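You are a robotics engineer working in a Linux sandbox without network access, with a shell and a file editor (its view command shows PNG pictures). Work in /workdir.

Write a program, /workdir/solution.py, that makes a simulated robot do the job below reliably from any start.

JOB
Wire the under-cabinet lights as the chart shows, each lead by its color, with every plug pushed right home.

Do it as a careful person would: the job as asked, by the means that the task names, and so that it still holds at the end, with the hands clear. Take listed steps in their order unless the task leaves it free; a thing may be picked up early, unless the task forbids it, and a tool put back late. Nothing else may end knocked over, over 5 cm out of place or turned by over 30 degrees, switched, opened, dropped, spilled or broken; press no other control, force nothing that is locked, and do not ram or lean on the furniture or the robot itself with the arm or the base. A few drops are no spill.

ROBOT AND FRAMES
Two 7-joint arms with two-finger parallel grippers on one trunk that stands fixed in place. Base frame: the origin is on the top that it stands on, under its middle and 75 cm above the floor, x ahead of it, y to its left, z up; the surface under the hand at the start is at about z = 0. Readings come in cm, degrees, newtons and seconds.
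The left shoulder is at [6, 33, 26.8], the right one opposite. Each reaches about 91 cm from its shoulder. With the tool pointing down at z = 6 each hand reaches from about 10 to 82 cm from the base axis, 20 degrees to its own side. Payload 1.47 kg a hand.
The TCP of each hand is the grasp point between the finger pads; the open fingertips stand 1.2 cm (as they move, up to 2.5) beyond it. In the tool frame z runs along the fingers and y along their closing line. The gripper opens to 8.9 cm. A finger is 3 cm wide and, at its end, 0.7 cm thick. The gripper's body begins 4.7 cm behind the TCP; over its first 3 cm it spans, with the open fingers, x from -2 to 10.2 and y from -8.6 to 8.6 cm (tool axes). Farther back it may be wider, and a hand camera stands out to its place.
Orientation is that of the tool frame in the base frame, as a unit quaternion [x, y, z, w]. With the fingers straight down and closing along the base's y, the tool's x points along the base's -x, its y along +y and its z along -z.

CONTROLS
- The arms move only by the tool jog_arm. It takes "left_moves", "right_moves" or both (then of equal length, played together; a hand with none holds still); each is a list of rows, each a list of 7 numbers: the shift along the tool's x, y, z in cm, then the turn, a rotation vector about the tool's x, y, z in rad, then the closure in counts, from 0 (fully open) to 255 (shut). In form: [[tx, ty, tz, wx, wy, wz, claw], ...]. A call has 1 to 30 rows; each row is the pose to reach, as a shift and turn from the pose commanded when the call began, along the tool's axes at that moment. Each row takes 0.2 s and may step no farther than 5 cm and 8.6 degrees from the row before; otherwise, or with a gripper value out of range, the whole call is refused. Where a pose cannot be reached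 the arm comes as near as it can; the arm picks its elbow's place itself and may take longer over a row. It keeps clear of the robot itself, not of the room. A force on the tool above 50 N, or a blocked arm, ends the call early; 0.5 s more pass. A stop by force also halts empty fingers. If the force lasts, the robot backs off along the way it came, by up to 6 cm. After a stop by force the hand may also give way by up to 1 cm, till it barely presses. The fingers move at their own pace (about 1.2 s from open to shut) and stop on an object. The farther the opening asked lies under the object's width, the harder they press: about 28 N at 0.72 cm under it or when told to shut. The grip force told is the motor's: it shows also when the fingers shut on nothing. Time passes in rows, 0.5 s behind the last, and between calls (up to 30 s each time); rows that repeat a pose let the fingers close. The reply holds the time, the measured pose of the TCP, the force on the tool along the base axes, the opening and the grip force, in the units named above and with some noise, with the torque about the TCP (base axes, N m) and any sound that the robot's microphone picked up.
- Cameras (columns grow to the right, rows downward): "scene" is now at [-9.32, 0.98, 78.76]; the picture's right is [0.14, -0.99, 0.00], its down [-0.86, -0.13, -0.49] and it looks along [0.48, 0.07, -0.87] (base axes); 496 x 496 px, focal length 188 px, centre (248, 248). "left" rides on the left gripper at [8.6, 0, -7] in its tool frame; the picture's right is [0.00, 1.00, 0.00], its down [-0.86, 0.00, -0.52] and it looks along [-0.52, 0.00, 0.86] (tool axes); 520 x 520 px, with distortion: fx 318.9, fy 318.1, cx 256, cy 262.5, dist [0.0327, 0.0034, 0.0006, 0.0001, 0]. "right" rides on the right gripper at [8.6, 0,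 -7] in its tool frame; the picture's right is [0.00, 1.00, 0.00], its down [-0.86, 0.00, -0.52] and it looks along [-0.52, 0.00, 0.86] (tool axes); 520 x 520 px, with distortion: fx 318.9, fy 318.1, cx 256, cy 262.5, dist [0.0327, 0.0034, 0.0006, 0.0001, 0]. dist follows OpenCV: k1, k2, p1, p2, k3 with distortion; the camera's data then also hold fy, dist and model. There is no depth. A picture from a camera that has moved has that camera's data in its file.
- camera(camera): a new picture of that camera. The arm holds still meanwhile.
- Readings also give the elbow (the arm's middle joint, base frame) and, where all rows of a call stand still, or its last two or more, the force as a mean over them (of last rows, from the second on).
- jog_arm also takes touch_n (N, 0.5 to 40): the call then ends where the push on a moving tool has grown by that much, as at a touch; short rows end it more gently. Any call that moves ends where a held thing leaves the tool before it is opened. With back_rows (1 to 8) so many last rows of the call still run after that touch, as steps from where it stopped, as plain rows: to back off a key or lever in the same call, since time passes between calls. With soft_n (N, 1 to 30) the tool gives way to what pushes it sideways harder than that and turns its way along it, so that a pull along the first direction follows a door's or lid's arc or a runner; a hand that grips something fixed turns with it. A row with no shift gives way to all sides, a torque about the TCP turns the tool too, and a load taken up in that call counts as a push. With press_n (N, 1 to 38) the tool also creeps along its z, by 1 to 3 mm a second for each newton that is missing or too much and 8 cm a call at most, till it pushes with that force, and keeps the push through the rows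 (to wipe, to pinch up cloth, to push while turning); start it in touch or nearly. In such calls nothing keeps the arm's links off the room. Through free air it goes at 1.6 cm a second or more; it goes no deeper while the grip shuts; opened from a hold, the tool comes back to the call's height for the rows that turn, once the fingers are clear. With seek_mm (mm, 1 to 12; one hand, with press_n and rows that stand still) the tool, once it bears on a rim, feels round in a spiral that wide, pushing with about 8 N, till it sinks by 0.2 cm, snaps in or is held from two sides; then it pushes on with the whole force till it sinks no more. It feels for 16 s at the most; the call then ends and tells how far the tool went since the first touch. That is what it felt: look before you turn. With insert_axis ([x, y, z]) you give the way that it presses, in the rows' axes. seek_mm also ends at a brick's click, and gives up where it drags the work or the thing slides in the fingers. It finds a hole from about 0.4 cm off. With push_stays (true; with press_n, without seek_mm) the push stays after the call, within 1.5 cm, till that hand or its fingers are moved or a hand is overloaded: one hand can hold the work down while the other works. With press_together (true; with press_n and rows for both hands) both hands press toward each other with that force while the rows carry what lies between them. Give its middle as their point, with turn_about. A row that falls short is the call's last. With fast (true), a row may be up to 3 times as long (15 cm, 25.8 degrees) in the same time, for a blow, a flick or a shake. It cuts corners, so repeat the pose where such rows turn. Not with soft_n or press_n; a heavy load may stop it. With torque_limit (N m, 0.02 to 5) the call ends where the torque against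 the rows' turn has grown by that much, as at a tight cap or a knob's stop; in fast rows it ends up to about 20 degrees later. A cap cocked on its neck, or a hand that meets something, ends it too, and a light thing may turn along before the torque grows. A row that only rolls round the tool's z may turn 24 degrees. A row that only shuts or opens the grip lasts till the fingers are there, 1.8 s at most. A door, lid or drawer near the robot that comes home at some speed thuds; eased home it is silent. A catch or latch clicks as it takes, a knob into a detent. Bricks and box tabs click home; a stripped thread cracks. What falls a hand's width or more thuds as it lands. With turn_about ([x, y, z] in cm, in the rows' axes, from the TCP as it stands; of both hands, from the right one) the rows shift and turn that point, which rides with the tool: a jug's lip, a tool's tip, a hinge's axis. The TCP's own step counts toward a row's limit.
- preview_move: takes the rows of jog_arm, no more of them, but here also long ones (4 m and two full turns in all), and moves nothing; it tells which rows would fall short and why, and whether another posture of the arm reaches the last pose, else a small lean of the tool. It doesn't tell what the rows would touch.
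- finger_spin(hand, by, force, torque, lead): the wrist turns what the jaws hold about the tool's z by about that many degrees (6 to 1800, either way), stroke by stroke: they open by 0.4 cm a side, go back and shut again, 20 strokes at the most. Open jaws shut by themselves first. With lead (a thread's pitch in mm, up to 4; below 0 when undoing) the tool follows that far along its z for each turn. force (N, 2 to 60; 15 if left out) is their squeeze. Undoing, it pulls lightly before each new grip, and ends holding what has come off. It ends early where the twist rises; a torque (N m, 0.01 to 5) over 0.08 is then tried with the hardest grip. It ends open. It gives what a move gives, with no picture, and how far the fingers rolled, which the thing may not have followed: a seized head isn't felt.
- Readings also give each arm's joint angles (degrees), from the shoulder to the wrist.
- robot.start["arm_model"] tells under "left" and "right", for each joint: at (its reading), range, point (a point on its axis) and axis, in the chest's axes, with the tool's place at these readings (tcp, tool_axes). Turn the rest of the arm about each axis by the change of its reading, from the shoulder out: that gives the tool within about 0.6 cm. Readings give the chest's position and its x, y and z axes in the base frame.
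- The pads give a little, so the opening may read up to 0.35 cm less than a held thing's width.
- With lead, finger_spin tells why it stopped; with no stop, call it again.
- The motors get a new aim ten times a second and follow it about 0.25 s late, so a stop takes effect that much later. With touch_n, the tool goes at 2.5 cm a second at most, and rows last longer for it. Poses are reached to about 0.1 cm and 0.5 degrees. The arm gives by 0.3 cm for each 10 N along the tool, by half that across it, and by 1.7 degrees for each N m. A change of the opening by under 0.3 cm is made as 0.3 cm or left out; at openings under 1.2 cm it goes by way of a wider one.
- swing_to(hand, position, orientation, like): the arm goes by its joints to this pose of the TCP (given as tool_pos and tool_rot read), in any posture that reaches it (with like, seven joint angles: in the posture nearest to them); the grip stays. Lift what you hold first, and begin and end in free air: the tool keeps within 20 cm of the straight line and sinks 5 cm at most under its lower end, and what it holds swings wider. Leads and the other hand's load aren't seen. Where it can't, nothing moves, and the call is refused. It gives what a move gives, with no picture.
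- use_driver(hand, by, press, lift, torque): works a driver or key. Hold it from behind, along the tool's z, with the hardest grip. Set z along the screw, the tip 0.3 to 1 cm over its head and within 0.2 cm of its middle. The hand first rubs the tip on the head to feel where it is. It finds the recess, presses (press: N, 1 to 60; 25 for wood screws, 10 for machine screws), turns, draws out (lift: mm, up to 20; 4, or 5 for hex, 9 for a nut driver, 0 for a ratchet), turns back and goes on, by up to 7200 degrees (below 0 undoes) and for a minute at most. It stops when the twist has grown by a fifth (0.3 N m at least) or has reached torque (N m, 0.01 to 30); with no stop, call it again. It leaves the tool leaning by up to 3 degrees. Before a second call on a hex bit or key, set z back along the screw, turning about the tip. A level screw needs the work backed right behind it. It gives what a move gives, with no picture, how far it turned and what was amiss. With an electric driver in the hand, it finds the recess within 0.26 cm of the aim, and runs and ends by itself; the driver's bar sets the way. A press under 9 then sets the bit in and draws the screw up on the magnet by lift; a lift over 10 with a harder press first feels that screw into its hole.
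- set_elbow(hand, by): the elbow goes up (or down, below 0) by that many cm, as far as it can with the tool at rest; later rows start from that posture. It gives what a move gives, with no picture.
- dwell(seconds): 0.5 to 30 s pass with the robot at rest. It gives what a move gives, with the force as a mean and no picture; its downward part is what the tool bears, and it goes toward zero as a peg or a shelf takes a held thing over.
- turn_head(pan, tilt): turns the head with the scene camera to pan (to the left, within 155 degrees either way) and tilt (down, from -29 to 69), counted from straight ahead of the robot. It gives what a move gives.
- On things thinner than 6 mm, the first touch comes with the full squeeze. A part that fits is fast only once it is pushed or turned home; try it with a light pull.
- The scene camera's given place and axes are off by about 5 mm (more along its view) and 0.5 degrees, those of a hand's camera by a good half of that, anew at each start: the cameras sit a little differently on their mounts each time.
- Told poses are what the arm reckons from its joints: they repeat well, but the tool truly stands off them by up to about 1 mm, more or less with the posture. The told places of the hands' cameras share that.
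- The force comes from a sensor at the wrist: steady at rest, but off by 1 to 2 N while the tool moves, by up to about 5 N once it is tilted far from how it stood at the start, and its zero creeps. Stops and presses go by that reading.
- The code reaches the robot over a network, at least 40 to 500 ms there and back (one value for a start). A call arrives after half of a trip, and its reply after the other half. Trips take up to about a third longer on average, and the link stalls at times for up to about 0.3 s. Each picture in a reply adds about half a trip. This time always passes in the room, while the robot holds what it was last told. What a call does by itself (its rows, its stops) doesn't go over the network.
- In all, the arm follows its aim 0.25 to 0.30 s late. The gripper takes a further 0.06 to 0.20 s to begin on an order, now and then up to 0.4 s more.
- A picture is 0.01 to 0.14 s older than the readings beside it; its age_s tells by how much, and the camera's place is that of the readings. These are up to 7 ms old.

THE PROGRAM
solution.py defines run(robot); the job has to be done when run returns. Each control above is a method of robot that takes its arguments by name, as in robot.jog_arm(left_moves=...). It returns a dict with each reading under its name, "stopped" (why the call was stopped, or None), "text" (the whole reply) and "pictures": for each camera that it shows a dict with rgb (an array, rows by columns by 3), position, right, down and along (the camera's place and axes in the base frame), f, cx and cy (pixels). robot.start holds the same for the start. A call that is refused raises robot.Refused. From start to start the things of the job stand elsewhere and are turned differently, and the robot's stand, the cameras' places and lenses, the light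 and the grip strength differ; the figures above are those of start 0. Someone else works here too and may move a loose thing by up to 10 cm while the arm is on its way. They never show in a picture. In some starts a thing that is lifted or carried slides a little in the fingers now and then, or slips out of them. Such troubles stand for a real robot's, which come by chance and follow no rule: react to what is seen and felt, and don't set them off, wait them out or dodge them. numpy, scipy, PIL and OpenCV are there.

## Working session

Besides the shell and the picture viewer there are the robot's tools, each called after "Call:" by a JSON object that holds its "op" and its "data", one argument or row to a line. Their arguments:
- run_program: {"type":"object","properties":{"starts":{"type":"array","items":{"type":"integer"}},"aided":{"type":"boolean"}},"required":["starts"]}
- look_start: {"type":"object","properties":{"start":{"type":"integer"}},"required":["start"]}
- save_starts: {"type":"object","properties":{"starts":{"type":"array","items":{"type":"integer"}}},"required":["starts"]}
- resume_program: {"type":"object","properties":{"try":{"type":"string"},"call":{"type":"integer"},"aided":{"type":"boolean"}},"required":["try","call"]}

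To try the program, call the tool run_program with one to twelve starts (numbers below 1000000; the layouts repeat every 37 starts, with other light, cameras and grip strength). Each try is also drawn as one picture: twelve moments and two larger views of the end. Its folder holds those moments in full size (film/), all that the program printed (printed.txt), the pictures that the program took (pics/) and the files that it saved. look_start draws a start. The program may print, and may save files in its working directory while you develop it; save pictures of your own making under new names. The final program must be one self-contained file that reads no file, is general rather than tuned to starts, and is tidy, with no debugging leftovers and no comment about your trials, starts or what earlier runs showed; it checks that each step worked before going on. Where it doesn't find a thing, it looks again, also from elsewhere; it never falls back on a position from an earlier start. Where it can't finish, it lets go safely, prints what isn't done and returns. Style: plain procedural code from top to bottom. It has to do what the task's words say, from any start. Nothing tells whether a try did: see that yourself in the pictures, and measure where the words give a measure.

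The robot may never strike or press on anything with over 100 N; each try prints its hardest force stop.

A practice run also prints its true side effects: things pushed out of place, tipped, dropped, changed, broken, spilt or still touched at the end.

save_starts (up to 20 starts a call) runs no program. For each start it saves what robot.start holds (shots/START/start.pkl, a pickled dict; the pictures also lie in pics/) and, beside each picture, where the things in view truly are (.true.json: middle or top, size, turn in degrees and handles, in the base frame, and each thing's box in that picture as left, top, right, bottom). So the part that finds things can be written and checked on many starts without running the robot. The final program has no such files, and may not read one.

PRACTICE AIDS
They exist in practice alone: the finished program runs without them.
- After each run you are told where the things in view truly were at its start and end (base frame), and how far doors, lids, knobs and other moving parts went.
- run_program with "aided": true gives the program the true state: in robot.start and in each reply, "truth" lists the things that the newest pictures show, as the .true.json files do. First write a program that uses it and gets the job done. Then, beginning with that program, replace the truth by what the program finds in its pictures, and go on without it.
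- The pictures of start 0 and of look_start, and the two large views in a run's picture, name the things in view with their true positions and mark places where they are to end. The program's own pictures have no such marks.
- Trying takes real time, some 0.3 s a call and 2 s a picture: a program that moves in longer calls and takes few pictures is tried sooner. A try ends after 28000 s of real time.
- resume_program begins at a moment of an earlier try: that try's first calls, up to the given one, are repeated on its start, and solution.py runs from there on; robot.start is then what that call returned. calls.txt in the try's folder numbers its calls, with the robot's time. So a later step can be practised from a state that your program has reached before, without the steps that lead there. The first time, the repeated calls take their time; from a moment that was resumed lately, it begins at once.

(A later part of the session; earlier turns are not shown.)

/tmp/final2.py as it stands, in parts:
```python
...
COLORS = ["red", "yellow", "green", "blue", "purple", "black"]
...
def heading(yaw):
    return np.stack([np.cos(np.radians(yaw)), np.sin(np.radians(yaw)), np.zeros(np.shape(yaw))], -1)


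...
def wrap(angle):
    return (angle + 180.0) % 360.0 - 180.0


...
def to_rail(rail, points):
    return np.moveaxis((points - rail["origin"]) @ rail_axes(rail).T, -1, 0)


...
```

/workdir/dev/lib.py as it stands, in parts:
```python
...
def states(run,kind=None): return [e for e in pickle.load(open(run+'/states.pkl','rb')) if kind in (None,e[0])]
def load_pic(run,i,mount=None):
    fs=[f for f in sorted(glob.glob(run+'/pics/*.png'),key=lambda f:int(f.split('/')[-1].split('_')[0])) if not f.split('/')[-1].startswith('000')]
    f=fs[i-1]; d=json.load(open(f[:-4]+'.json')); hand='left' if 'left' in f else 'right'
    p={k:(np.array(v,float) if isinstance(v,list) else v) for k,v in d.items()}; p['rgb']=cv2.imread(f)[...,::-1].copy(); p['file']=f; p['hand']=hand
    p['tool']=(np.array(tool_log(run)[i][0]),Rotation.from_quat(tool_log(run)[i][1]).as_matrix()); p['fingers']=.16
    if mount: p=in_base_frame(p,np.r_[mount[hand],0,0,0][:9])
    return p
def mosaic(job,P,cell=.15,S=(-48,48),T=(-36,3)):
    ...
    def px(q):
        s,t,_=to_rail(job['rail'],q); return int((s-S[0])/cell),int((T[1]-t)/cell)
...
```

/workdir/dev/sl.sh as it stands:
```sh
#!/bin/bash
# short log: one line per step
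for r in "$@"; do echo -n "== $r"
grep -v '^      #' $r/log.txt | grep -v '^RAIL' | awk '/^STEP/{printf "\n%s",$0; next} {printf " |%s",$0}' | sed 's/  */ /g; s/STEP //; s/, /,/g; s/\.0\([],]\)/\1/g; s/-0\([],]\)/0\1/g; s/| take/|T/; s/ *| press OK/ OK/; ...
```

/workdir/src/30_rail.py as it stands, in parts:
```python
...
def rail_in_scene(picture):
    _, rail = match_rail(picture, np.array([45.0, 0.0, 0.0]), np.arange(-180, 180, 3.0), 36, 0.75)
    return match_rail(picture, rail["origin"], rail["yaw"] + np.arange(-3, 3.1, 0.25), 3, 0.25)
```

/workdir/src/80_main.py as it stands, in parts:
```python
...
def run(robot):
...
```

Call:
{"op": "run_program", "data": {
  "starts": [332243,645895,706609,233345,335351,317557,706646,679639,222971,701751,599078,923845],
  "aided": true
}}

```text
start 332243: the program ran to its end; ended at 1662 s after 674 calls; force stops 0; side effects: none; picture: runs/038_start332243/film.png
truly, at the start (base frame, cm): black lead middle [51.8, 15.0, 0.2]; black plug middle [72.6, 11.5, 0.6], turned -99.0 degrees; black plug middle [31.0, 18.4, 0.6], turned 81.0 degrees; yellow lead middle [43.9, 13.1, 0.2]; yellow plug middle [64.8, 10.1, 0.6], turned -98.0 degrees; yellow plug middle [23.0, 16.0, 0.6], turned 82.0 degrees; red lead middle [63.7, 6.5, 0.2]; red plug middle [84.7, 4.9, 0.6], turned -94.0 degrees; red plug middle [42.7, 8.1, 0.6], turned 86.0 degrees; green lead middle [49.7, 4.0, 0.2]; green plug middle [70.8, 3.1, 0.6], turned -92.0 degrees; green plug middle [28.7, 4.8, 0.6], turned 88.0 degrees; blue lead middle [60.0, -5.7, 0.2]; blue plug middle [81.0, -5.6, 0.6], turned -90.0 degrees; blue plug middle [38.9, -5.7, 0.6], turned 90.0 degrees; purple lead middle [49.9, -2.1, 0.2]
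truly, at the end (base frame, cm): red lead middle [52.8, 4.5, 2.0]; red plug middle [45.6, -6.1, 4.3], turned 179.0 degrees; green lead middle [47.0, 4.4, 1.8]; green plug middle [52.5, -6.1, 4.2], turned -179.0 degrees; green plug middle [41.9, -6.1, 4.2], turned -179.0 degrees; blue lead middle [38.6, -0.3, 1.5]; blue plug middle [38.1, -6.1, 4.3], turned 178.0 degrees; blue plug middle [27.5, -6.1, 4.2], turned -180.0 degrees; purple lead middle [27.4, 4.3, 2.1]; purple plug middle [19.2, -6.2, 4.2], turned 0.0 degrees; purple plug middle [34.4, -6.1, 4.3], turned -1.0 degrees; wiring chart middle [58.4, -28.4, 13.3], turned 179.0 degrees
Not done: the yellow lead is not home in sensor OUT.
Not done: the red lead is not home in splitter IN.
steps 23 none 0 failed 0

start 645895: the program ran to its end; ended at 1222 s after 467 calls; force stops 0; side effects: none; picture: runs/038_start645895/film.png
truly, at the start (base frame, cm): black lead middle [47.9, 18.1, 0.2]; black plug middle [68.6, 14.1, 0.6], turned -101.0 degrees; black plug middle [27.2, 22.1, 0.6], turned 79.0 degrees; yellow lead middle [41.9, 8.5, 0.2]; yellow plug middle [63.0, 9.1, 0.6], turned -88.0 degrees; red lead middle [52.6, 11.8, 0.2]; red plug middle [73.4, 9.0, 0.6], turned -98.0 degrees; red plug middle [31.7, 14.6, 0.6], turned 82.0 degrees; green lead middle [45.3, 3.4, 0.2]; green plug middle [66.4, 3.7, 0.6], turned -89.0 degrees; green plug middle [24.2, 3.0, 0.6], turned 91.0 degrees; blue lead middle [60.5, 1.3, 0.2]; blue plug middle [81.6, 1.2, 0.6], turned -90.0 degrees; blue plug middle [39.4, 1.5, 0.6], turned 90.0 degrees; purple lead middle [39.9, -1.2, 0.2]; purple plug middle [61.0, -1.3, 0.6], turned -90.0 degrees
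truly, at the end (base frame, cm): red lead middle [51.5, 4.5, 2.4]; red plug middle [45.6, -6.2, 4.2], turned -180.0 degrees; green lead middle [49.3, 4.2, 1.8]; green plug middle [52.5, -6.2, 4.2], turned 180.0 degrees; green plug middle [41.9, -6.2, 4.2], turned -179.0 degrees; blue lead middle [32.7, 4.7, 1.9]; blue plug middle [38.1, -6.2, 4.2], turned -180.0 degrees; blue plug middle [27.5, -6.2, 4.2], turned -180.0 degrees; purple lead middle [26.8, 4.2, 1.8]; purple plug middle [19.2, -6.2, 4.2], turned -179.0 degrees; purple plug middle [34.4, -6.2, 4.2], turned -180.0 degrees; wiring chart middle [60.0, -27.4, 13.3], turned -179.0 degrees
All twelve plugs are home as the chart shows.
steps 19 none 0 failed 0

start 706609: the program ran to its end; ended at 1579 s after 586 calls; force stops 0; side effects: none; picture: runs/038_start706609/film.png
truly, at the start (base frame, cm): black lead middle [51.8, 15.0, 0.2]; black plug middle [72.6, 11.5, 0.6], turned -99.0 degrees; black plug middle [31.0, 18.4, 0.6], turned 81.0 degrees; yellow lead middle [43.9, 13.1, 0.2]; yellow plug middle [64.8, 10.1, 0.6], turned -98.0 degrees; yellow plug middle [23.0, 16.0, 0.6], turned 82.0 degrees; red lead middle [63.7, 6.5, 0.2]; red plug middle [84.7, 4.9, 0.6], turned -94.0 degrees; red plug middle [42.7, 8.1, 0.6], turned 86.0 degrees; green lead middle [49.7, 4.0, 0.2]; green plug middle [70.8, 3.1, 0.6], turned -92.0 degrees; green plug middle [28.7, 4.8, 0.6], turned 88.0 degrees; blue lead middle [60.0, -5.7, 0.2]; blue plug middle [81.0, -5.6, 0.6], turned -90.0 degrees; blue plug middle [38.9, -5.7, 0.6], turned 90.0 degrees; purple lead middle [49.9, -2.1, 0.2]
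truly, at the end (base frame, cm): red lead middle [51.0, 4.0, 1.9]; red plug middle [45.6, -6.1, 4.2], turned 180.0 degrees; green lead middle [47.6, 4.6, 2.0]; green plug middle [41.9, -6.1, 4.3], turned 179.0 degrees; green plug middle [52.5, -6.1, 4.3], turned -178.0 degrees; blue lead middle [33.7, 4.6, 1.8]; blue plug middle [38.1, -6.2, 4.2], turned 180.0 degrees; blue plug middle [27.5, -6.2, 4.2], turned 180.0 degrees; purple lead middle [26.1, 4.3, 1.9]; purple plug middle [19.2, -6.2, 4.2], turned 179.0 degrees; purple plug middle [34.4, -6.1, 4.3], turned -175.0 degrees; wiring chart middle [58.4, -28.4, 13.3], turned 179.0 degrees
All twelve plugs are home as the chart shows.
steps 25 none 0 failed 0

start 233345: the program ran to its end; ended at 1280 s after 489 calls; force stops 0; side effects: none; picture: runs/038_start233345/film.png
truly, at the start (base frame, cm): black lead middle [47.9, 18.1, 0.2]; black plug middle [68.6, 14.1, 0.6], turned -101.0 degrees; black plug middle [27.2, 22.1, 0.6], turned 79.0 degrees; yellow lead middle [41.9, 8.5, 0.2]; yellow plug middle [63.0, 9.1, 0.6], turned -88.0 degrees; yellow plug middle [20.9, 7.9, 0.6], turned 92.0 degrees; red lead middle [52.6, 11.8, 0.2]; red plug middle [73.4, 9.0, 0.6], turned -98.0 degrees; red plug middle [31.7, 14.6, 0.6], turned 82.0 degrees; green lead middle [45.3, 3.4, 0.2]; green plug middle [66.4, 3.8, 0.6], turned -89.0 degrees; green plug middle [24.2, 3.0, 0.6], turned 91.0 degrees; blue lead middle [60.5, 1.3, 0.2]; blue plug middle [81.6, 1.2, 0.6], turned -90.0 degrees; blue plug middle [39.4, 1.5, 0.6], turned 90.0 degrees; purple lead middle [39.9, -1.2, 0.2]
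truly, at the end (base frame, cm): red lead middle [52.9, 3.0, 1.7]; red plug middle [45.6, -6.1, 4.2], turned -179.0 degrees; green lead middle [48.2, 4.4, 2.2]; green plug middle [52.5, -6.1, 4.2], turned 179.0 degrees; green plug middle [41.9, -6.2, 4.2], turned -179.0 degrees; blue lead middle [35.1, 4.2, 2.3]; blue plug middle [38.1, -6.2, 4.2], turned -179.0 degrees; blue plug middle [27.5, -6.1, 4.2], turned 178.0 degrees; purple lead middle [27.9, 4.1, 1.7]; purple plug middle [19.2, -6.2, 4.2], turned -179.0 degrees; purple plug middle [34.4, -6.1, 4.2], turned 180.0 degrees; wiring chart middle [60.0, -27.3, 13.3], turned -179.0 degrees
All twelve plugs are home as the chart shows.
steps 19 none 0 failed 2

start 335351: the program ran to its end; ended at 1853 s after 695 calls; force stops 0; side effects: none; picture: runs/038_start335351/film.png
truly, at the start (base frame, cm): black lead middle [51.8, 15.0, 0.2]; black plug middle [72.6, 11.5, 0.6], turned -99.0 degrees; black plug middle [31.0, 18.4, 0.6], turned 81.0 degrees; yellow lead middle [43.9, 13.1, 0.2]; yellow plug middle [64.8, 10.1, 0.6], turned -98.0 degrees; yellow plug middle [23.0, 16.0, 0.6], turned 82.0 degrees; red lead middle [63.7, 6.5, 0.2]; red plug middle [84.7, 4.9, 0.6], turned -94.0 degrees; red plug middle [42.7, 8.1, 0.6], turned 86.0 degrees; green lead middle [49.7, 4.0, 0.2]; green plug middle [70.8, 3.1, 0.6], turned -92.0 degrees; green plug middle [28.7, 4.8, 0.6], turned 88.0 degrees; blue lead middle [60.0, -5.7, 0.2]; blue plug middle [81.0, -5.6, 0.6], turned -90.0 degrees; blue plug middle [38.9, -5.7, 0.6], turned 90.0 degrees; purple lead middle [49.9, -2.1, 0.2]
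truly, at the end (base frame, cm): red lead middle [53.3, 4.1, 2.2]; red plug middle [45.6, -6.1, 4.2], turned -2.0 degrees; red plug middle [59.7, -6.1, 4.2], turned 0.0 degrees; green lead middle [50.1, -1.5, 1.3]; green plug middle [52.5, -6.1, 4.3], turned -1.0 degrees; green plug middle [41.9, -6.1, 4.2], turned -180.0 degrees; blue lead middle [34.8, 2.9, 1.7]; blue plug middle [38.1, -6.1, 4.2], turned 179.0 degrees; blue plug middle [27.6, -6.1, 4.1], turned 179.0 degrees; purple lead middle [31.0, 2.6, 2.2]; purple plug middle [19.3, -6.1, 4.2], turned 178.0 degrees; purple plug middle [34.4, -6.2, 4.2], turned -179.0 degrees; wiring chart middle [58.4, -28.4, 13.3], turned 179.0 degrees
All twelve plugs are home as the chart shows.
steps 30 none 2 failed 0

start 317557: the program ran to its end; ended at 1535 s after 530 calls; force stops 0; side effects: none; picture: runs/038_start317557/film.png
truly, at the start (base frame, cm): black lead middle [47.9, 18.1, 0.2]; black plug middle [68.6, 14.1, 0.6], turned -101.0 degrees; black plug middle [27.2, 22.1, 0.6], turned 79.0 degrees; yellow lead middle [41.9, 8.5, 0.2]; yellow plug middle [63.0, 9.1, 0.6], turned -88.0 degrees; yellow plug middle [20.9, 7.9, 0.6], turned 92.0 degrees; red lead middle [52.6, 11.8, 0.2]; red plug middle [73.4, 9.0, 0.6], turned -98.0 degrees; red plug middle [31.7, 14.6, 0.6], turned 82.0 degrees; green lead middle [45.3, 3.4, 0.2]; green plug middle [66.4, 3.8, 0.6], turned -89.0 degrees; green plug middle [24.2, 3.0, 0.6], turned 91.0 degrees; blue lead middle [60.5, 1.3, 0.2]; blue plug middle [81.6, 1.2, 0.6], turned -90.0 degrees; blue plug middle [39.4, 1.5, 0.6], turned 90.0 degrees; purple lead middle [39.9, -1.2, 0.2]
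truly, at the end (base frame, cm): red lead middle [52.4, 4.4, 2.1]; red plug middle [45.6, -6.1, 4.2], turned -180.0 degrees; green lead middle [47.2, 4.3, 2.4]; green plug middle [52.5, -6.1, 4.2], turned 180.0 degrees; green plug middle [41.9, -6.1, 4.2], turned -179.0 degrees; blue lead middle [33.2, 4.7, 2.0]; blue plug middle [38.1, -6.1, 4.3], turned -178.0 degrees; blue plug middle [27.6, -6.1, 4.2], turned 179.0 degrees; purple lead middle [27.6, 4.3, 1.7]; purple plug middle [19.2, -6.2, 4.2], turned -180.0 degrees; purple plug middle [34.4, -6.1, 4.2], turned 180.0 degrees; wiring chart middle [60.0, -27.3, 13.3], turned -179.0 degrees
All twelve plugs are home as the chart shows.
steps 20 none 0 failed 4

start 706646: the program ran to its end; ended at 252 s after 122 calls; force stops 0; side effects: none; picture: runs/038_start706646/film.png
truly, at the start (base frame, cm): black lead middle [51.8, 14.9, 0.2]; black plug middle [72.6, 11.5, 0.6], turned -99.0 degrees; black plug middle [31.0, 18.4, 0.6], turned 81.0 degrees; yellow lead middle [43.9, 13.1, 0.2]; yellow plug middle [64.8, 10.0, 0.6], turned -98.0 degrees; yellow plug middle [23.0, 16.0, 0.6], turned 82.0 degrees; red lead middle [63.7, 6.5, 0.2]; red plug middle [84.7, 4.8, 0.6], turned -94.0 degrees; red plug middle [42.7, 8.1, 0.6], turned 86.0 degrees; green lead middle [49.7, 4.0, 0.2]; green plug middle [70.8, 3.1, 0.6], turned -92.0 degrees; green plug middle [28.7, 4.8, 0.6], turned 88.0 degrees; blue lead middle [60.0, -5.7, 0.2]; blue plug middle [81.0, -5.6, 0.6], turned -90.0 degrees; blue plug middle [38.9, -5.7, 0.6], turned 90.0 degrees; purple lead middle [49.9, -2.1, 0.2]
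truly, at the end (base frame, cm): black lead middle [51.8, 14.9, 0.2]; yellow lead middle [43.9, 13.1, 0.2]; red lead middle [63.7, 6.5, 0.2]; green lead middle [49.7, 4.0, 0.2]; blue lead middle [60.0, -5.7, 0.2]; blue plug middle [38.9, -5.7, 0.6], turned 90.0 degrees; purple lead middle [49.9, -2.1, 0.2]; purple plug middle [28.9, -0.6, 0.6], turned 86.0 degrees; wiring chart middle [58.4, -28.4, 13.3], turned 179.0 degrees
Not done: the rail with the ports was not found, so no lead is plugged in.
steps 0 none 0 failed 0

start 679639: the program ran to its end; ended at 1439 s after 504 calls; force stops 0; side effects: none; picture: runs/038_start679639/film.png
truly, at the start (base frame, cm): black lead middle [47.9, 18.1, 0.2]; black plug middle [68.6, 14.1, 0.6], turned -101.0 degrees; black plug middle [27.2, 22.1, 0.6], turned 79.0 degrees; yellow lead middle [41.9, 8.5, 0.2]; yellow plug middle [63.0, 9.1, 0.6], turned -88.0 degrees; red lead middle [52.6, 11.8, 0.2]; red plug middle [73.4, 9.0, 0.6], turned -98.0 degrees; red plug middle [31.7, 14.6, 0.6], turned 82.0 degrees; green lead middle [45.3, 3.4, 0.2]; green plug middle [66.4, 3.7, 0.6], turned -89.0 degrees; green plug middle [24.2, 3.0, 0.6], turned 91.0 degrees; blue lead middle [60.5, 1.3, 0.2]; blue plug middle [81.6, 1.2, 0.6], turned -90.0 degrees; blue plug middle [39.4, 1.5, 0.6], turned 90.0 degrees; purple lead middle [39.9, -1.2, 0.2]; purple plug middle [61.0, -1.3, 0.6], turned -90.0 degrees
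truly, at the end (base frame, cm): red lead middle [52.5, 4.3, 2.0]; red plug middle [59.7, -6.2, 4.2], turned -179.0 degrees; red plug middle [45.6, -6.2, 4.2], turned -180.0 degrees; green lead middle [48.1, 4.5, 2.5]; green plug middle [52.5, -6.2, 4.2], turned -180.0 degrees; green plug middle [41.9, -6.2, 4.2], turned -179.0 degrees; blue lead middle [30.7, 3.9, 2.0]; blue plug middle [38.1, -6.2, 4.2], turned -178.0 degrees; blue plug middle [27.5, -6.2, 4.2], turned -1.0 degrees; purple lead middle [26.8, 4.2, 1.6]; purple plug middle [19.2, -6.2, 4.2], turned -179.0 degrees; purple plug middle [34.4, -6.1, 4.1], turned -179.0 degrees; wiring chart middle [60.0, -27.4, 13.3], turned -179.0 degrees
All twelve plugs are home as the chart shows.
steps 20 none 0 failed 1

start 222971: the program ran to its end; ended at 1570 s after 523 calls; force stops 0; side effects: none; picture: runs/038_start222971/film.png
truly, at the start (base frame, cm): black lead middle [16.5, 20.8, 0.2]; black plug middle [16.5, -0.3, 0.6], turned 180.0 degrees; yellow lead middle [23.0, 2.8, 0.2]; yellow plug middle [18.1, 23.3, 0.6], turned 13.0 degrees; yellow plug middle [27.8, -17.7, 0.6], turned -167.0 degrees; red lead middle [26.0, 15.5, 0.2]; red plug middle [26.1, 36.6, 0.6], turned 0.0 degrees; red plug middle [25.8, -5.5, 0.6], turned 180.0 degrees; green lead middle [29.6, 15.5, 0.2]; green plug middle [30.0, 36.6, 0.6], turned -1.0 degrees; green plug middle [29.2, -5.5, 0.6], turned 179.0 degrees; blue lead middle [39.9, 24.0, 0.2]; blue plug middle [38.7, 45.1, 0.6], turned 3.0 degrees; blue plug middle [41.4, 3.0, 0.6], turned -175.0 degrees; purple lead middle [40.9, 1.1, 0.2]; purple plug middle [41.2, 22.1, 0.6], turned -1.0 degrees
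truly, at the end (base frame, cm): black lead middle [31.0, 33.9, 2.0]; yellow lead middle [30.8, 40.1, 2.9]; red lead middle [30.9, 15.8, 2.1]; red plug middle [41.1, 10.6, 4.3], turned -93.0 degrees; green lead middle [30.4, 12.7, 2.0]; green plug middle [41.2, 6.9, 4.2], turned -90.0 degrees; green plug middle [41.2, 17.5, 4.2], turned -90.0 degrees; blue lead middle [34.3, 4.1, 2.6]; blue plug middle [41.2, -7.5, 4.2], turned -90.0 degrees; blue plug middle [41.2, 3.1, 4.2], turned 90.0 degrees; purple lead middle [30.9, -7.2, 1.8]; purple plug middle [41.2, -0.6, 4.2], turned -90.0 degrees; purple plug middle [41.2, -15.8, 4.2], turned -90.0 degrees; wiring chart middle [62.5, 15.4, 13.3], turned -89.0 degrees
All twelve plugs are home as the chart shows.
steps 22 none 0 failed 3

start 701751: the program ran to its end; ended at 1297 s after 486 calls; force stops 0; side effects: none; picture: runs/038_start701751/film.png
truly, at the start (base frame, cm): black lead middle [16.5, 20.8, 0.2]; yellow lead middle [23.0, 2.8, 0.2]; yellow plug middle [27.8, -17.7, 0.6], turned -167.0 degrees; red lead middle [26.0, 15.5, 0.2]; red plug middle [26.1, 36.6, 0.6], turned 0.0 degrees; red plug middle [25.8, -5.6, 0.6], turned 180.0 degrees; green lead middle [29.6, 15.5, 0.2]; green plug middle [30.0, 36.6, 0.6], turned -1.0 degrees; green plug middle [29.2, -5.6, 0.6], turned 179.0 degrees; blue lead middle [39.9, 24.0, 0.2]; blue plug middle [38.7, 45.1, 0.6], turned 3.0 degrees; blue plug middle [41.4, 3.0, 0.6], turned -175.0 degrees; purple lead middle [40.9, 1.1, 0.2]; purple plug middle [41.2, 22.1, 0.6], turned -1.0 degrees; purple plug middle [40.7, -20.0, 0.6], turned 179.0 degrees; wiring chart middle [62.5, 15.4, 13.3], turned -89.0 degrees
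truly, at the end (base frame, cm): black lead middle [31.0, 31.3, 1.8]; yellow lead middle [31.2, 38.7, 1.8]; red lead middle [26.5, 15.6, 0.2]; red plug middle [25.6, -5.4, 0.6], turned 178.0 degrees; green lead middle [28.3, 15.3, 0.5]; green plug middle [27.1, -5.7, 0.6], turned 0.0 degrees; blue lead middle [30.7, -0.3, 2.1]; blue plug middle [41.2, -7.5, 4.2], turned -90.0 degrees; blue plug middle [41.1, 3.1, 4.3], turned -89.0 degrees; purple lead middle [32.0, -4.4, 2.3]; purple plug middle [41.2, -0.6, 4.2], turned 91.0 degrees; purple plug middle [41.2, -15.8, 4.2], turned 90.0 degrees; wiring chart middle [62.5, 15.4, 13.3], turned -89.0 degrees
Not done: the red lead is not home in dimmer OUT.
Not done: the green lead is not home in light A.
Not done: the red lead is not home in splitter IN.
Not done: the green lead is not home in splitter 1.
steps 22 none 0 failed 3

start 599078: the program ran to its end; ended at 1081 s after 447 calls; force stops 0; side effects: none; picture: runs/038_start599078/film.png
truly, at the start (base frame, cm): black lead middle [22.7, 6.4, 0.3]; black plug middle [22.3, -14.7, 1.0], turned 178.0 degrees; yellow lead middle [22.2, -14.6, 0.2]; yellow plug middle [27.2, -35.1, 0.6], turned -166.0 degrees; red lead middle [26.4, 7.7, 0.2]; red plug middle [26.3, -13.4, 0.6], turned 180.0 degrees; green lead middle [37.2, -4.9, 0.3]; green plug middle [41.7, 15.7, 0.6], turned -10.0 degrees; green plug middle [33.4, -25.7, 0.6], turned 170.0 degrees; blue lead middle [39.8, 7.5, 0.3]; blue plug middle [41.2, 28.5, 0.6], turned -3.0 degrees; blue plug middle [38.5, -13.5, 0.6], turned 179.0 degrees; purple lead middle [40.1, -16.0, 0.4]; purple plug middle [37.9, 4.9, 0.6], turned 6.0 degrees; purple plug middle [41.1, -37.1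, 0.6], turned -177.0 degrees; wiring chart middle [63.6, -0.6, 13.3], turned -87.0 degrees
truly, at the end (base frame, cm): black lead middle [30.4, 14.2, 1.7]; black plug middle [41.2, 8.5, 4.2], turned -90.0 degrees; yellow lead middle [30.8, 20.8, 1.9]; yellow plug middle [41.2, 12.3, 4.2], turned -90.0 degrees; red lead middle [30.5, -2.8, 2.1]; red plug middle [41.2, -9.4, 4.2], turned -89.0 degrees; red plug middle [41.2, 4.7, 4.2], turned -90.0 degrees; green lead middle [30.5, -7.0, 1.8]; green plug middle [41.2, -13.1, 4.2], turned -90.0 degrees; green plug middle [41.2, -2.5, 4.2], turned -90.0 degrees; blue lead middle [30.5, -20.8, 1.9]; blue plug middle [41.2, -16.9, 4.2], turned -90.0 degrees; blue plug middle [41.2, -27.5, 4.2], turned -90.0 degrees; purple lead middle [30.9, -27.6, 1.7]; purple plug middle [41.2, -35.8, 4.2], turned -90.0 degrees; purple plug middle [41.2, -20.6, 4.2], turned -90.0 degrees
All twelve plugs are home as the chart shows.
steps 20 none 0 failed 0

start 923845: the program ran to its end; ended at 1129 s after 449 calls; force stops 0; side effects: none; picture: runs/038_start923845/film.png
truly, at the start (base frame, cm): black lead middle [18.2, 7.0, 0.2]; black plug middle [19.0, 28.0, 0.6], turned -3.0 degrees; black plug middle [17.4, -14.1, 0.6], turned 177.0 degrees; yellow lead middle [22.5, -5.3, 0.2]; yellow plug middle [20.3, 15.6, 0.6], turned 4.0 degrees; yellow plug middle [26.0, -26.1, 0.6], turned -170.0 degrees; red lead middle [38.5, 14.4, 0.3]; red plug middle [37.5, 35.4, 0.6], turned 5.0 degrees; red plug middle [37.6, -6.6, 0.6], turned 172.0 degrees; green lead middle [35.2, -17.8, 0.2]; green plug middle [36.1, 3.1, 0.6], turned 5.0 degrees; green plug middle [31.2, -38.4, 0.6], turned 168.0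 degrees; blue lead middle [33.1, 8.0, 0.2]; blue plug middle [30.9, 29.0, 0.6], turned 6.0 degrees; blue plug middle [35.1, -13.0, 0.6], turned -174.0 degrees; purple lead middle [40.9, -11.9, 0.2]
truly, at the end (base frame, cm): black lead middle [30.3, 14.1, 1.8]; black plug middle [41.2, 8.5, 4.1], turned -89.0 degrees; yellow lead middle [30.8, 20.8, 1.7]; yellow plug middle [41.2, 12.3, 4.2], turned -90.0 degrees; red lead middle [30.5, -2.5, 1.9]; red plug middle [41.2, -9.4, 4.2], turned -90.0 degrees; red plug middle [41.2, 4.7, 4.2], turned -90.0 degrees; green lead middle [30.6, -8.1, 1.8]; green plug middle [41.2, -2.5, 4.2], turned -90.0 degrees; green plug middle [41.2, -13.1, 4.2], turned -90.0 degrees; blue lead middle [31.2, -20.7, 1.6]; blue plug middle [41.1, -27.5, 4.2], turned -91.0 degrees; blue plug middle [41.1, -16.9, 4.2], turned -89.0 degrees; purple lead middle [31.5, -25.1, 2.0]; purple plug middle [41.2, -20.6, 4.2], turned 90.0 degrees; purple plug middle [41.2, -35.8, 4.2], turned 90.0 degrees
All twelve plugs are home as the chart shows.
steps 20 none 0 failed 0
```

```bash
cd /workdir; cat src/30_rail.py src/35_ports.py; grep -v '^      #' runs/038_start706646/log.txt | cut -c1-250 | head -20; grep '^      #' runs/038_start706646/log.txt | sed 's/F \[[^]]*\]//; s/^ *//' | grep -v picture | cut -c1-150 | head -24
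```

```text
# ---------------------------------------------------------------- the rail

def rail_features(rgb):
    logs = np.log(cv2.GaussianBlur(rgb.astype(np.float32), (0, 0), 1) + 8)
    return np.dstack([logs.mean(2), 2 * (logs[..., 0] - logs[..., 2])])


def rail_template(cell):
    s, t = np.meshgrid(np.arange(-40, 40, cell / 2), np.arange(-3, 12, cell / 2))
    image = np.full(s.shape + (3,), (190, 185, 172), np.float32)
    image[(np.abs(s) < RAIL_HALF) & (t > -2.2) & (t < RAIL_DEPTH - 1.5)] = 105, 65, 35
    for first, last, depth, grey in DEVICES:
        if depth < 3:
            image[np.hypot(s - (first + last) / 2, t - 5.2) < 3.2] = 200, 195, 180
        image[(s > first) & (s < last) & (t > -1.2) & (t < depth)] = grey
    return rail_features(cv2.resize(image, None, fx=0.5, fy=0.5, interpolation=cv2.INTER_AREA))


def match_rail(picture, centre, yaws, scope, cell):
    """The best match of the rail's top view near a centre, as (score, rail)."""
    template = rail_template(cell)
    s, t = np.meshgrid(np.arange(-40 - scope, 40 + scope, cell), np.arange(-3 - scope, 12 + scope, cell))
    best = -1.0, None
    for yaw in yaws:
        frame = {"origin": centre, "yaw": yaw}
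        view = sample(picture, picture["rgb"], from_rail(frame, s, t, DEVICE_TOP))
        scores = cv2.matchTemplate(rail_features(view), template, cv2.TM_CCOEFF_NORMED)
        _, score, _, (i, j) = cv2.minMaxLoc(scores)
        if score > best[0]:
            best = score, {"origin": from_rail(frame, i * cell - scope, j * cell - scope), "yaw": yaw}
    return best


def rail_in_scene(picture):
    _, rail = match_rail(picture, np.array([45.0, 0.0, 0.0]), np.arange(-180, 180, 3.0), 36, 0.75)
    return match_rail(picture, rail["origin"], rail["yaw"] + np.arange(-3, 3.1, 0.25), 3, 0.25)


def peak(scores):
    """The highest score and its place as (column, row), to a fraction of a cell."""
    _, best, _, (i, j) = cv2.minMaxLoc(scores[1:-1, 1:-1])
    across, along = scores[j + 1, i:i + 3], scores[j:j + 3, i + 1]
    shifts = [(v[2] - v[0]) / max(4 * v[1] - 2 * v[0] - 2 * v[2], 1e-6) for v in (across, along)]
    return best, np.array([i + 1, j + 1]) + np.clip(shifts, -1, 1)


def find_ports(picture, rail, scope):
    """The ports that show as dark discs within some scope of where they should be, as (number, pixel)."""
    cell = 0.04
    ring = np.hypot(*np.meshgrid(*[np.arange(-20, 21) * cell] * 2))
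    template = cv2.GaussianBlur((ring > 0.33).astype(np.float32), (0, 0), 2)
    offsets = np.arange(-20 - int(scope / cell), 21 + int(scope / cell)) * cell
    grey = np.log(picture["rgb"].astype(np.float32).mean(2) + 8)
    found = []
    for port, s in enumerate(PORT_S):
        pixel = project(picture, from_rail(rail, s, 0.0, PORT_Z))
        if pixel.min() < 25 or (pixel > np.array(grey.shape[::-1]) - 25).any():
            continue
        view = sample(picture, grey, from_rail(rail, s + offsets[None, :], 0.0, PORT_Z + offsets[:, None]))
        score, place = peak(cv2.matchTemplate(view, template, cv2.TM_CCOEFF_NORMED))
        ds, dz = offsets[20] + place * cell
        if score > 0.72:
            found.append((port, project(picture, from_rail(rail, s + ds, 0.0, PORT_Z + dz))))
    return found


def find_fingertips(pictures):
    """The outer corners of the open fingers, which are dark in all of a hand's pictures, as (place, pixel)."""
    cell, camera = 0.03, in_tool_frame(pictures[0], np.zeros(9))
    brightest = np.max([p["rgb"].mean(2) / np.percentile(p["rgb"], 80) for p in pictures], 0)
    shade = np.log(brightest + 0.15).astype(np.float32)
    x, y, z = np.meshgrid(0.0, *[np.arange(-44, 45) * cell] * 2, indexing="xy")
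    offsets = np.stack([x, y, z], -1)[:, 0]
    template = cv2.GaussianBlur((offsets[29:-29, 29:-29].max(2) > 0).astype(np.float32), (0, 0), 1.5)
    found = []
    for mirror in np.array([[1, 1, 1], [1, -1, 1]]):
        view = sample(camera, shade, (FINGER_CORNER + offsets) * mirror)
        score, place = peak(cv2.matchTemplate(view, template, cv2.TM_CCOEFF_NORMED))
        if score > 0.85:
            seen = FINGER_CORNER + np.r_[0.0, (place[::-1] - 29) * cell]
            found.append((FINGER_CORNER * mirror, project(camera, seen * mirror)))
    return found


def fit_rail(views, rail):
    """The rail's place and the errors of each hand that best explain the ports and fingertips in the views.

    A hand's errors are the shift and turn of its camera's mount and the shift of its readings.
    Also tells, for each hand, how many sightings of a port agree with the fit.
    """
    def unpack(x):
        return ({"origin": rail["origin"] + [x[0], x[1], 0.0], "yaw": rail["yaw"] + x[2]},
                {"left": x[3:12], "right": x[12:]})

    def misses(x):
        place, errors = unpack(x)
        ports = [project(in_base_frame(picture, errors[hand]), from_rail(place, PORT_S[port], 0.0, PORT_Z)) - pixel
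                 for hand, picture, port, pixel in sightings]
        tips = [10 * (project(in_tool_frame(views[hand][0], errors[hand]), corner) - pixel)
                for hand, corner, pixel in fingertips]
        return np.reshape(ports + tips, (-1, 2))

    x = np.zeros(21)
    spread = np.r_[3, 3, 3, np.tile(np.repeat([0.3, 0.006, 0.15], 3), 2)]
    fingertips = [(hand, *found) for hand in views for found in find_fingertips(views[hand])]
    for scope in (1.3, 0.4):
        place, errors = unpack(x)
        sightings = [(hand, picture, port, pixel) for hand in views for picture in views[hand]
                     for port, pixel in find_ports(in_base_frame(picture, errors[hand]), place, scope)]
        x = least_squares(lambda x: np.r_[misses(x).ravel(), 2 * x / spread], x, loss="soft_l1", x_scale=spread).x
    agreed = [sighting[0] for sighting, miss in zip(sightings, misses(x)) if np.hypot(*miss) < 2]
    return (*unpack(x), {hand: agreed.count(hand) for hand in SIDE})
RAIL [47.93, -8.68, 0.0] -87.29 {'left': [0.003, -0.007, -0.334, -0.001, -0.0, -0.004, 0.005, -0.006, 0.09], 'right': [0.028, 0.14, 0.795, -0.002, -0.003, 0.003, -0.003, 0.007, 0.441]} {'left': 2, 'right': 0}
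RAIL [47.64, -8.04, 0.0] -88.63 {'left': [0.008, -0.0, -0.337, -0.001, -0.0, -0.003, 0.001, -0.006, 0.062], 'right': [0.027, 0.148, 0.798, -0.002, -0.003, 0.004, 0.001, 0.005, 0.159]} {'left': 2, 'right': 3}
RAIL [47.7, -8.16, 0.0] -88.66 {'left': [0.016, 0.001, -0.346, -0.001, -0.0, -0.003, -0.003, -0.008, 0.048], 'right': [0.026, 0.122, 0.798, -0.004, -0.003, 0.003, 0.006, 0.009, 0.171]} {'left': 2, 'right': 4}
RAIL [49.76, -9.89, 0.0] -91.97 {'left': [0.026, -0.014, -0.321, -0.001, -0.002, -0.005, -0.429, 0.009, 0.741], 'right': [-0.054, 0.148, 0.799, -0.002, 0.003, 0.001, 0.293, -0.006, 0.824]} {'left': 2, 'right': 0}
# 1 6.4 jog_a r [43.78, -36.3, 42.06]  w 8.88 J [14, -17, -15, 102, -4, 94, 20]   
# 2 13.2 jog_a l [41.16, 7.17, 19.57]  w 8.88 J [27, -14, 5, 142, 24, 38, 5]   
# 3 18.6 jog_a l [45.89, -1.19, 7.96]  w 8.88 J [28, 16, 12, 131, 76, 17, 74]   
# 5 21.6 jog_a l [38.01, -9.57, 12.49]  w 8.88 J [58, 19, -5, 111, 2, 51, 142]   
# 7 24.5 jog_a l [40.68, -0.92, 8.91]  w 8.88 J [33, 12, 3, 130, 49, 39, 67]   
# 9 27.1 jog_a l [29.75, 3.82, 13.08]  w 8.88 J [37, -17, 11, 156, 34, 30, 110]   
# 11 30.3 jog_a l [48.98, -10.51, 34.03]  w 8.88 J [32, 19, 12, 78, 7, 73, 132]   
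# 13 35.6 jog_a l [32.91, 59.94, 31.99]  w 8.88 J [14, -31, -46, 120, -22, 83, -5]   
# 14 38.2 jog_a r [43.3, -3.28, 33.98]  w 8.88 J [21, 0, 17, 99, 0, 82, 128]   
# 15 45.0 jog_a r [31.3, -1.53, 8.74]  w 8.88 J [31, 27, 30, 109, -21, 82, 1]   
# 16 46.6 jog_a r [30.8, -1.41, 8.02]  w 8.88 J [31, 29, 30, 108, -22, 82, -3]   
# 18 49.6 jog_a r [44.56, -2.65, 8.89]  w 8.88 J [24, 40, 21, 86, -14, 87, 3]   
# 20 53.4 jog_a r [39.03, -9.57, 12.43]  w 8.88 J [5, -4, 30, 139, 3, 44, -58]   
# 22 56.4 jog_a r [36.1, -0.93, 8.96]  w 8.88 J [25, 23, 36, 116, -38, 71, -29]   
# 24 58.9 jog_a r [46.85, 3.95, 13.08]  w 8.88 J [24, 36, 31, 86, -30, 80, -28]   
# 26 61.7 jog_a r [48.91, -10.38, 34.09]  w 8.88 J [7, 9, 31, 88, -17, 93, -53]   
# 28 64.3 jog_a l [32.91, 59.84, 43.88]  w 8.88 J [17, -25, -44, 97, -17, 100, -8]   
# 29 65.7 jog_a r [48.96, -10.33, 43.45]  w 8.88 J [11, 16, 31, 64, -21, 111, -55]   
# 32 72.1 jog_a r [43.85, -36.31, 41.57]  w 8.88 J [-19, -17, 11, 103, 3, 94, 12]   
# 33 77.1 jog_a l [46.26, -1.05, 7.86]  w 8.88 J [35, 16, 4, 130, 77, 18, 73]   
# 35 80.1 jog_a l [38.08, -9.52, 12.42]  w 8.88 J [63, 19, -11, 111, 5, 50, 140]   
# 37 83.1 jog_a l [40.63, -0.92, 8.91]  w 8.88 J [38, 12, -3, 130, 50, 39, 66]   
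# 39 85.7 jog_a l [29.79, 3.88, 12.98]  w 8.88 J [45, -17, 2, 157, 30, 28, 112]   
# 41 88.9 jog_a l [49.09, -10.32, 33.89]  w 8.88 J [38, 19, 3, 78, 10, 73, 130]   
```

```bash
cd /workdir; dev/sl.sh runs/038_start701751 | cut -c1-330; dev/sl.sh runs/038_start332243 | tail -4 | cut -c1-1500
```

```text
== runs/038_start701751
35 p14 blue ends l [38,45] 0 -> [32,45] |T 2.71 4.52 
51 p17 purple ends r [41,-20] 0 -> [32,-24] | STOP 58 (right hand): the held thing left the tool; |T 2.85 
67 p20 purple side r [34,-25] -31 -> 11 L[23,15] |T 2.65 OK | @ [3,4] -17
92 p25 purple side r [26,19] 103 -> 9 |T 2.95 | down [24,15]
108 p28 purple side r [24,16] 71 -> 9 |T 2.64 OK
129 p33 blue side l [33,39] 96 -> 10 L[32,27] |T 2.61 OK | @ [-1,-2] -43
153 p38 blue side l [30,24] 62 -> 8 |T 2.93 | down [32,20]
169 p41 blue side l [32,21] 50 -> 8 |T 2.64 OK
190 p46 yellow side l [28,-17] -78 -> 0 L[34,13] |T 2.71 OK | @ [-2,3] 36
214 p51 yellow side l [31,17] -66 -> 2 |T 2.56 OK | MISSING 56
235 p56 black cord l [17,7] 270 -> [24,-18] |T 2.64 0.04 FAILED | MISSING 59
248 p59 black cord l [17,9] 267 -> [26,-20] |T 2.6 0.08 | MISSING 62
263 p62 black side l [21,11] 103 -> 1 L[23,8] |T 2.68 | shove 0.76 | STOP 283 touch | shove 0.26 | press FAILED [-23.26,-1.47,5.08] 1.25 |H [-0.5,-0.9] 24 true [-0.9,-0.5] 23 | shove 0.02 | shove 0.0 | press FAILED [-23.44,-1.49,5.45] 1.25 | down [32,17]
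307 p69 black side l [33,16] 102 -> 1 L[23,8] |T 2.64 OK | @ [-7,2] -4
331 p74 black cord r [19,14] 56 -> [24,20] |T 2.56 0.27 
347 p77 black side l [22,12] -104 -> 3 |T 2.59 OK
381 p86 check [1,3] [[5,2],[3],[2,3],[5,2,1]] | seated 1 | shove 0.06 | seated 3 1.25 | shove 0.13
415 p92 check [] [[4,3],[4],[-3,-3],[4,3,3]]
432 p98 check [] [[5,2],[3],[-3,-3],[-1,1,0,1]]
449 p104 check [] [[6,3],[2],[2,2],[9,6,5]]
467 p110 check [] [[4,2],[3],[-4,-6],[4,2,1]]
485 p116 check [] [[5,4],[2],[-2,-1],[3,2,2]]
570 p110 check [0] [[-34,-14],[-25,-16,-9],[-16,-5,-2,4,9],[9,14,24]] | seated 0 | shove 0.08
598 p116 check [0,6] [[-32,-15],[-23,-15,-6],[-12,-2,2,8,12],[8,15,25]] | seated 0 | shove 0.06 | seated 6 1.22 | shove 0.05
636 p122 check [0,6] [[-31,-14],[-27,-16,-6],[-1,4,9,13],[8,14,25]] | seated 0 | shove 0.04 | seated 6 1.22 | shove 0.08
673 p128 check [0,6] [[-33,-13],[-26,-17,-10],[-16,-5,1,7,14],[7,12,23]]
```

```bash
cd /workdir; for r in runs/038_*; do echo -n "$r "; grep '^RAIL' $r/log.txt | sed 's/{.left.: \[.*\]} //' | tr '\n' ' '; echo; done; sed -n 1,200p dev/lib.py | head -60; ls runs/038_start706646 runs/038_start706646/pics | head -20 | tr '\n' ' '; ls shots | wc -l
```

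```text
runs/038_start222971 RAIL [42.46, 16.09, 0.0] 0.03 {'left': 29, 'right': 30} 
runs/038_start233345 RAIL [51.06, -7.47, 0.0] -90.05 {'left': 17, 'right': 22} 
runs/038_start317557 RAIL [51.05, -7.35, 0.0] -89.9 {'left': 23, 'right': 27} 
runs/038_start332243 RAIL [51.11, -7.63, 0.0] -90.48 {'left': 10, 'right': 11} 
runs/038_start335351 RAIL [51.11, -7.47, 0.0] -90.05 {'left': 22, 'right': 29} 
runs/038_start599078 RAIL [42.44, -3.95, 0.0] -0.03 {'left': 31, 'right': 28} 
runs/038_start645895 RAIL [51.12, -7.43, 0.0] -89.95 {'left': 21, 'right': 27} 
runs/038_start679639 RAIL [51.08, -7.48, 0.0] -89.99 {'left': 24, 'right': 28} 
runs/038_start701751 RAIL [42.42, 16.08, 0.0] 0.1 {'left': 27, 'right': 30} 
runs/038_start706609 RAIL [51.15, -7.37, 0.0] -89.81 {'left': 26, 'right': 25} 
runs/038_start706646 RAIL [47.93, -8.68, 0.0] -87.29 {'left': 2, 'right': 0} RAIL [47.64, -8.04, 0.0] -88.63 {'left': 2, 'right': 3} RAIL [47.7, -8.16, 0.0] -88.66 {'left': 2, 'right': 4} RAIL [49.76, -9.89, 0.0] -91.97 {'left': 2, 'right': 0} 
runs/038_start923845 RAIL [42.4, -3.94, 0.0] -0.04 {'left': 29, 'right': 21} 
import glob,pickle,sys,time
exec(''.join(open(f).read() for f in sorted(glob.glob('/workdir/src/*.py'))))
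np.set_printoptions(precision=3,suppress=True,linewidth=170)
import json
import re,functools
@functools.cache
def tool_log(run): return pickle.load(open(run+'/tools.pkl','rb'))
def states(run,kind=None): return [e for e in pickle.load(open(run+'/states.pkl','rb')) if kind in (None,e[0])]
def load_pic(run,i,mount=None):
    fs=[f for f in sorted(glob.glob(run+'/pics/*.png'),key=lambda f:int(f.split('/')[-1].split('_')[0])) if not f.split('/')[-1].startswith('000')]
    f=fs[i-1]; d=json.load(open(f[:-4]+'.json')); hand='left' if 'left' in f else 'right'
    p={k:(np.array(v,float) if isinstance(v,list) else v) for k,v in d.items()}; p['rgb']=cv2.imread(f)[...,::-1].copy(); p['file']=f; p['hand']=hand
    p['tool']=(np.array(tool_log(run)[i][0]),Rotation.from_quat(tool_log(run)[i][1]).as_matrix()); p['fingers']=.16
    if mount: p=in_base_frame(p,np.r_[mount[hand],0,0,0][:9])
    return p
def mosaic(job,P,cell=.15,S=(-48,48),T=(-36,3)):
    pts=from_rail(job['rail'],*np.meshgrid(np.arange(*S,cell),np.arange(T[1],T[0],-cell)),.6); im=np.zeros(pts.shape[:2]+(3,),np.uint8); near=np.full(pts.shape[:2],1e9)
    for p in P:
        v=sample(p,p['rgb'],pts).astype(float); d=span(pts-p['position']); ok=(v.sum(2)>0)&(d<near); w=np.median(v[v.sum(2)>0],0)
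        im[ok]=np.clip(v/w*175,0,255)[ok]; near[ok]=d[ok]
    def px(q):
        s,t,_=to_rail(job['rail'],q); return int((s-S[0])/cell),int((T[1]-t)/cell)
    return im,px
runs/038_start706646: calls.txt film film.png log.txt pics printed.txt solution.py states.pkl tools.pkl  runs/038_start706646/pics: 000_left.json 000_left.png 000_right.json 000_right.png 000_scene.json 000_scene.png 007_left.json 007_left.png 37
```

View /workdir/runs/038_start706646/pics/000_scene.png

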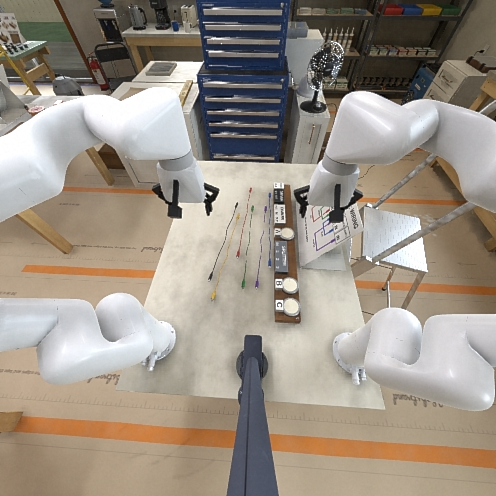

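```bash
cd /workdir; cat > dev/scene_err.py <<'E'
exec(open('/workdir/dev/lib.py').read())
from multiprocessing import Pool
def scene(run,name='000_scene'):
    f=run+'/pics/'+name+'.png'; d=json.load(open(f[:-4]+'.json'))
    p={k:(np.array(v,float) if isinstance(v,list) else v) for k,v in d.items()}; p['rgb']=cv2.imread(f)[...,::-1].copy(); return p
def one(run):
    cv2.setNumThreads(1)
    n=int(run.split('start')[1])
    L=[l for l in open(run+'/log.txt') if l.startswith('RAIL')]
    if not L: return None
    m=re.match(r'RAIL \[(.*?), (.*?), .*?\] (\S+)',L[-1]); true={'origin':np.array([float(m[1]),float(m[2]),0]),'yaw':float(m[3])}
    if n%37 in (20,23): true={'origin':np.array([51.1,-7.47,0]),'yaw':-90.}
    sc,r=rail_in_scene(scene(run)); s,t,_=to_rail(true,r['origin'])
    return n,n%37,round(sc,2),round(float(s),1),round(float(t),1),round(float(wrap(r['yaw']-true['yaw'])),1)
if __name__=='__main__':
    R=[r for r in sorted(glob.glob('runs/0*')) if int(r[5:8])>=16 and glob.glob(r+'/log.txt')]
    with Pool(4) as p: O=[o for o in p.map(one,R) if o]
    for side in (1,0):
        A=np.array([o[2:] for o in O if (o[1] in (20,23))==side]); print('side',side,len(A),'mean',A.mean(0),'sd',A.std(0),'min',A.min(0),'max',A.max(0))
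    print([o for o in O if abs(o[3])>1.1 or abs(o[4])>1.1 or abs(o[5])>1.2])
E
nproc; time python dev/scene_err.py
```

```text
2
side 1 22 mean [0.568 0.345 0.614 0.641] sd [0.057 0.699 0.565 0.494] min [ 0.45 -0.9  -0.   -0.2 ] max [0.67 2.1  1.8  1.5 ]
side 0 33 mean [ 0.681 -0.339 -0.427 -0.452] sd [0.018 0.556 0.717 0.492] min [ 0.66 -1.2  -1.7  -1.8 ] max [0.72 1.6  0.8  0.6 ]
[(14, 14, 0.67, 0.3, -1.2, -0.7), (19, 19, 0.66, 1.6, 0.6, -0.5), (21, 21, 0.67, -1.0, -1.2, -0.1), (22, 22, 0.66, 0.1, -1.7, -0.1), (27, 27, 0.67, -1.2, -0.2, -1.0), (28, 28, 0.71, -0.0, 0.0, -1.8), (32, 32, 0.68, -0.4, -1.7, -0.5), (94, 20, 0.6, -0.2, 1.3, -0.2), (134, 23, 0.46, 1.1, 1.6, 0.5), (20, 20, 0.56, -0.4, 1.8, -0.2), (48, 11, 0.68, -0.7, -1.7, -0.2), (59, 22, 0.7, -0.6, -1.2, 0.0), (97, 23, 0.58, 0.9, 1.5, 0.2), (171, 23, 0.61, 1.4, 0.3, 1.2), (44, 7, 0.68, -1.2, 0.8, 0.3), (332243, 20, 0.6, 1.4, 1.3, 0.2), (679639, 23, 0.5, -0.6, 0.7, 1.5), (701751, 9, 0.68, 0.3, -1.2, -0.3), (706646, 20, 0.64, 2.1, 0.8, 1.0)]
real	0m15.590s
user	0m26.983s
sys	0m3.186s
```

```bash
cd /workdir; cat > dev/sv.py <<'E'
exec(open('/workdir/dev/lib.py').read())
def survey_of(run,k):
    e=states(run,'survey')[k]; job=e[2]
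    P=[load_pic(run,i,job['errors']) for i in range(e[1]-e[5]+1,e[1]+1)]
    return e,job,P
if __name__=='__main__':
    run='runs/'+sys.argv[1]; ims=[]
    for k in sys.argv[2:]:
        e,job,P=survey_of(run,int(k)); im,px=mosaic(job,P,cell=.1,S=(-45,45),T=(-34,3))
        for p in e[3]:
            cv2.arrowedLine(im,px(p['position']),px(p['position']+3*heading(p['yaw'])),(255,255,255),1)
            print(k,COLORS[p['color']],p['position'][:2].round(1),round(p['yaw']),round(p['score'],2))
        ims.append(im)
    cv2.imwrite('dev/m1.png',np.vstack(ims)[...,::-1])
E
python dev/sv.py 038_start701751 16
```

```text
16 red [25.2 36.5] 99 0.9
16 red [25.5 -5.4] -93 0.88
16 green [28.6 36.4] 86 0.86
16 green [27.  -5.8] -86 0.76
```

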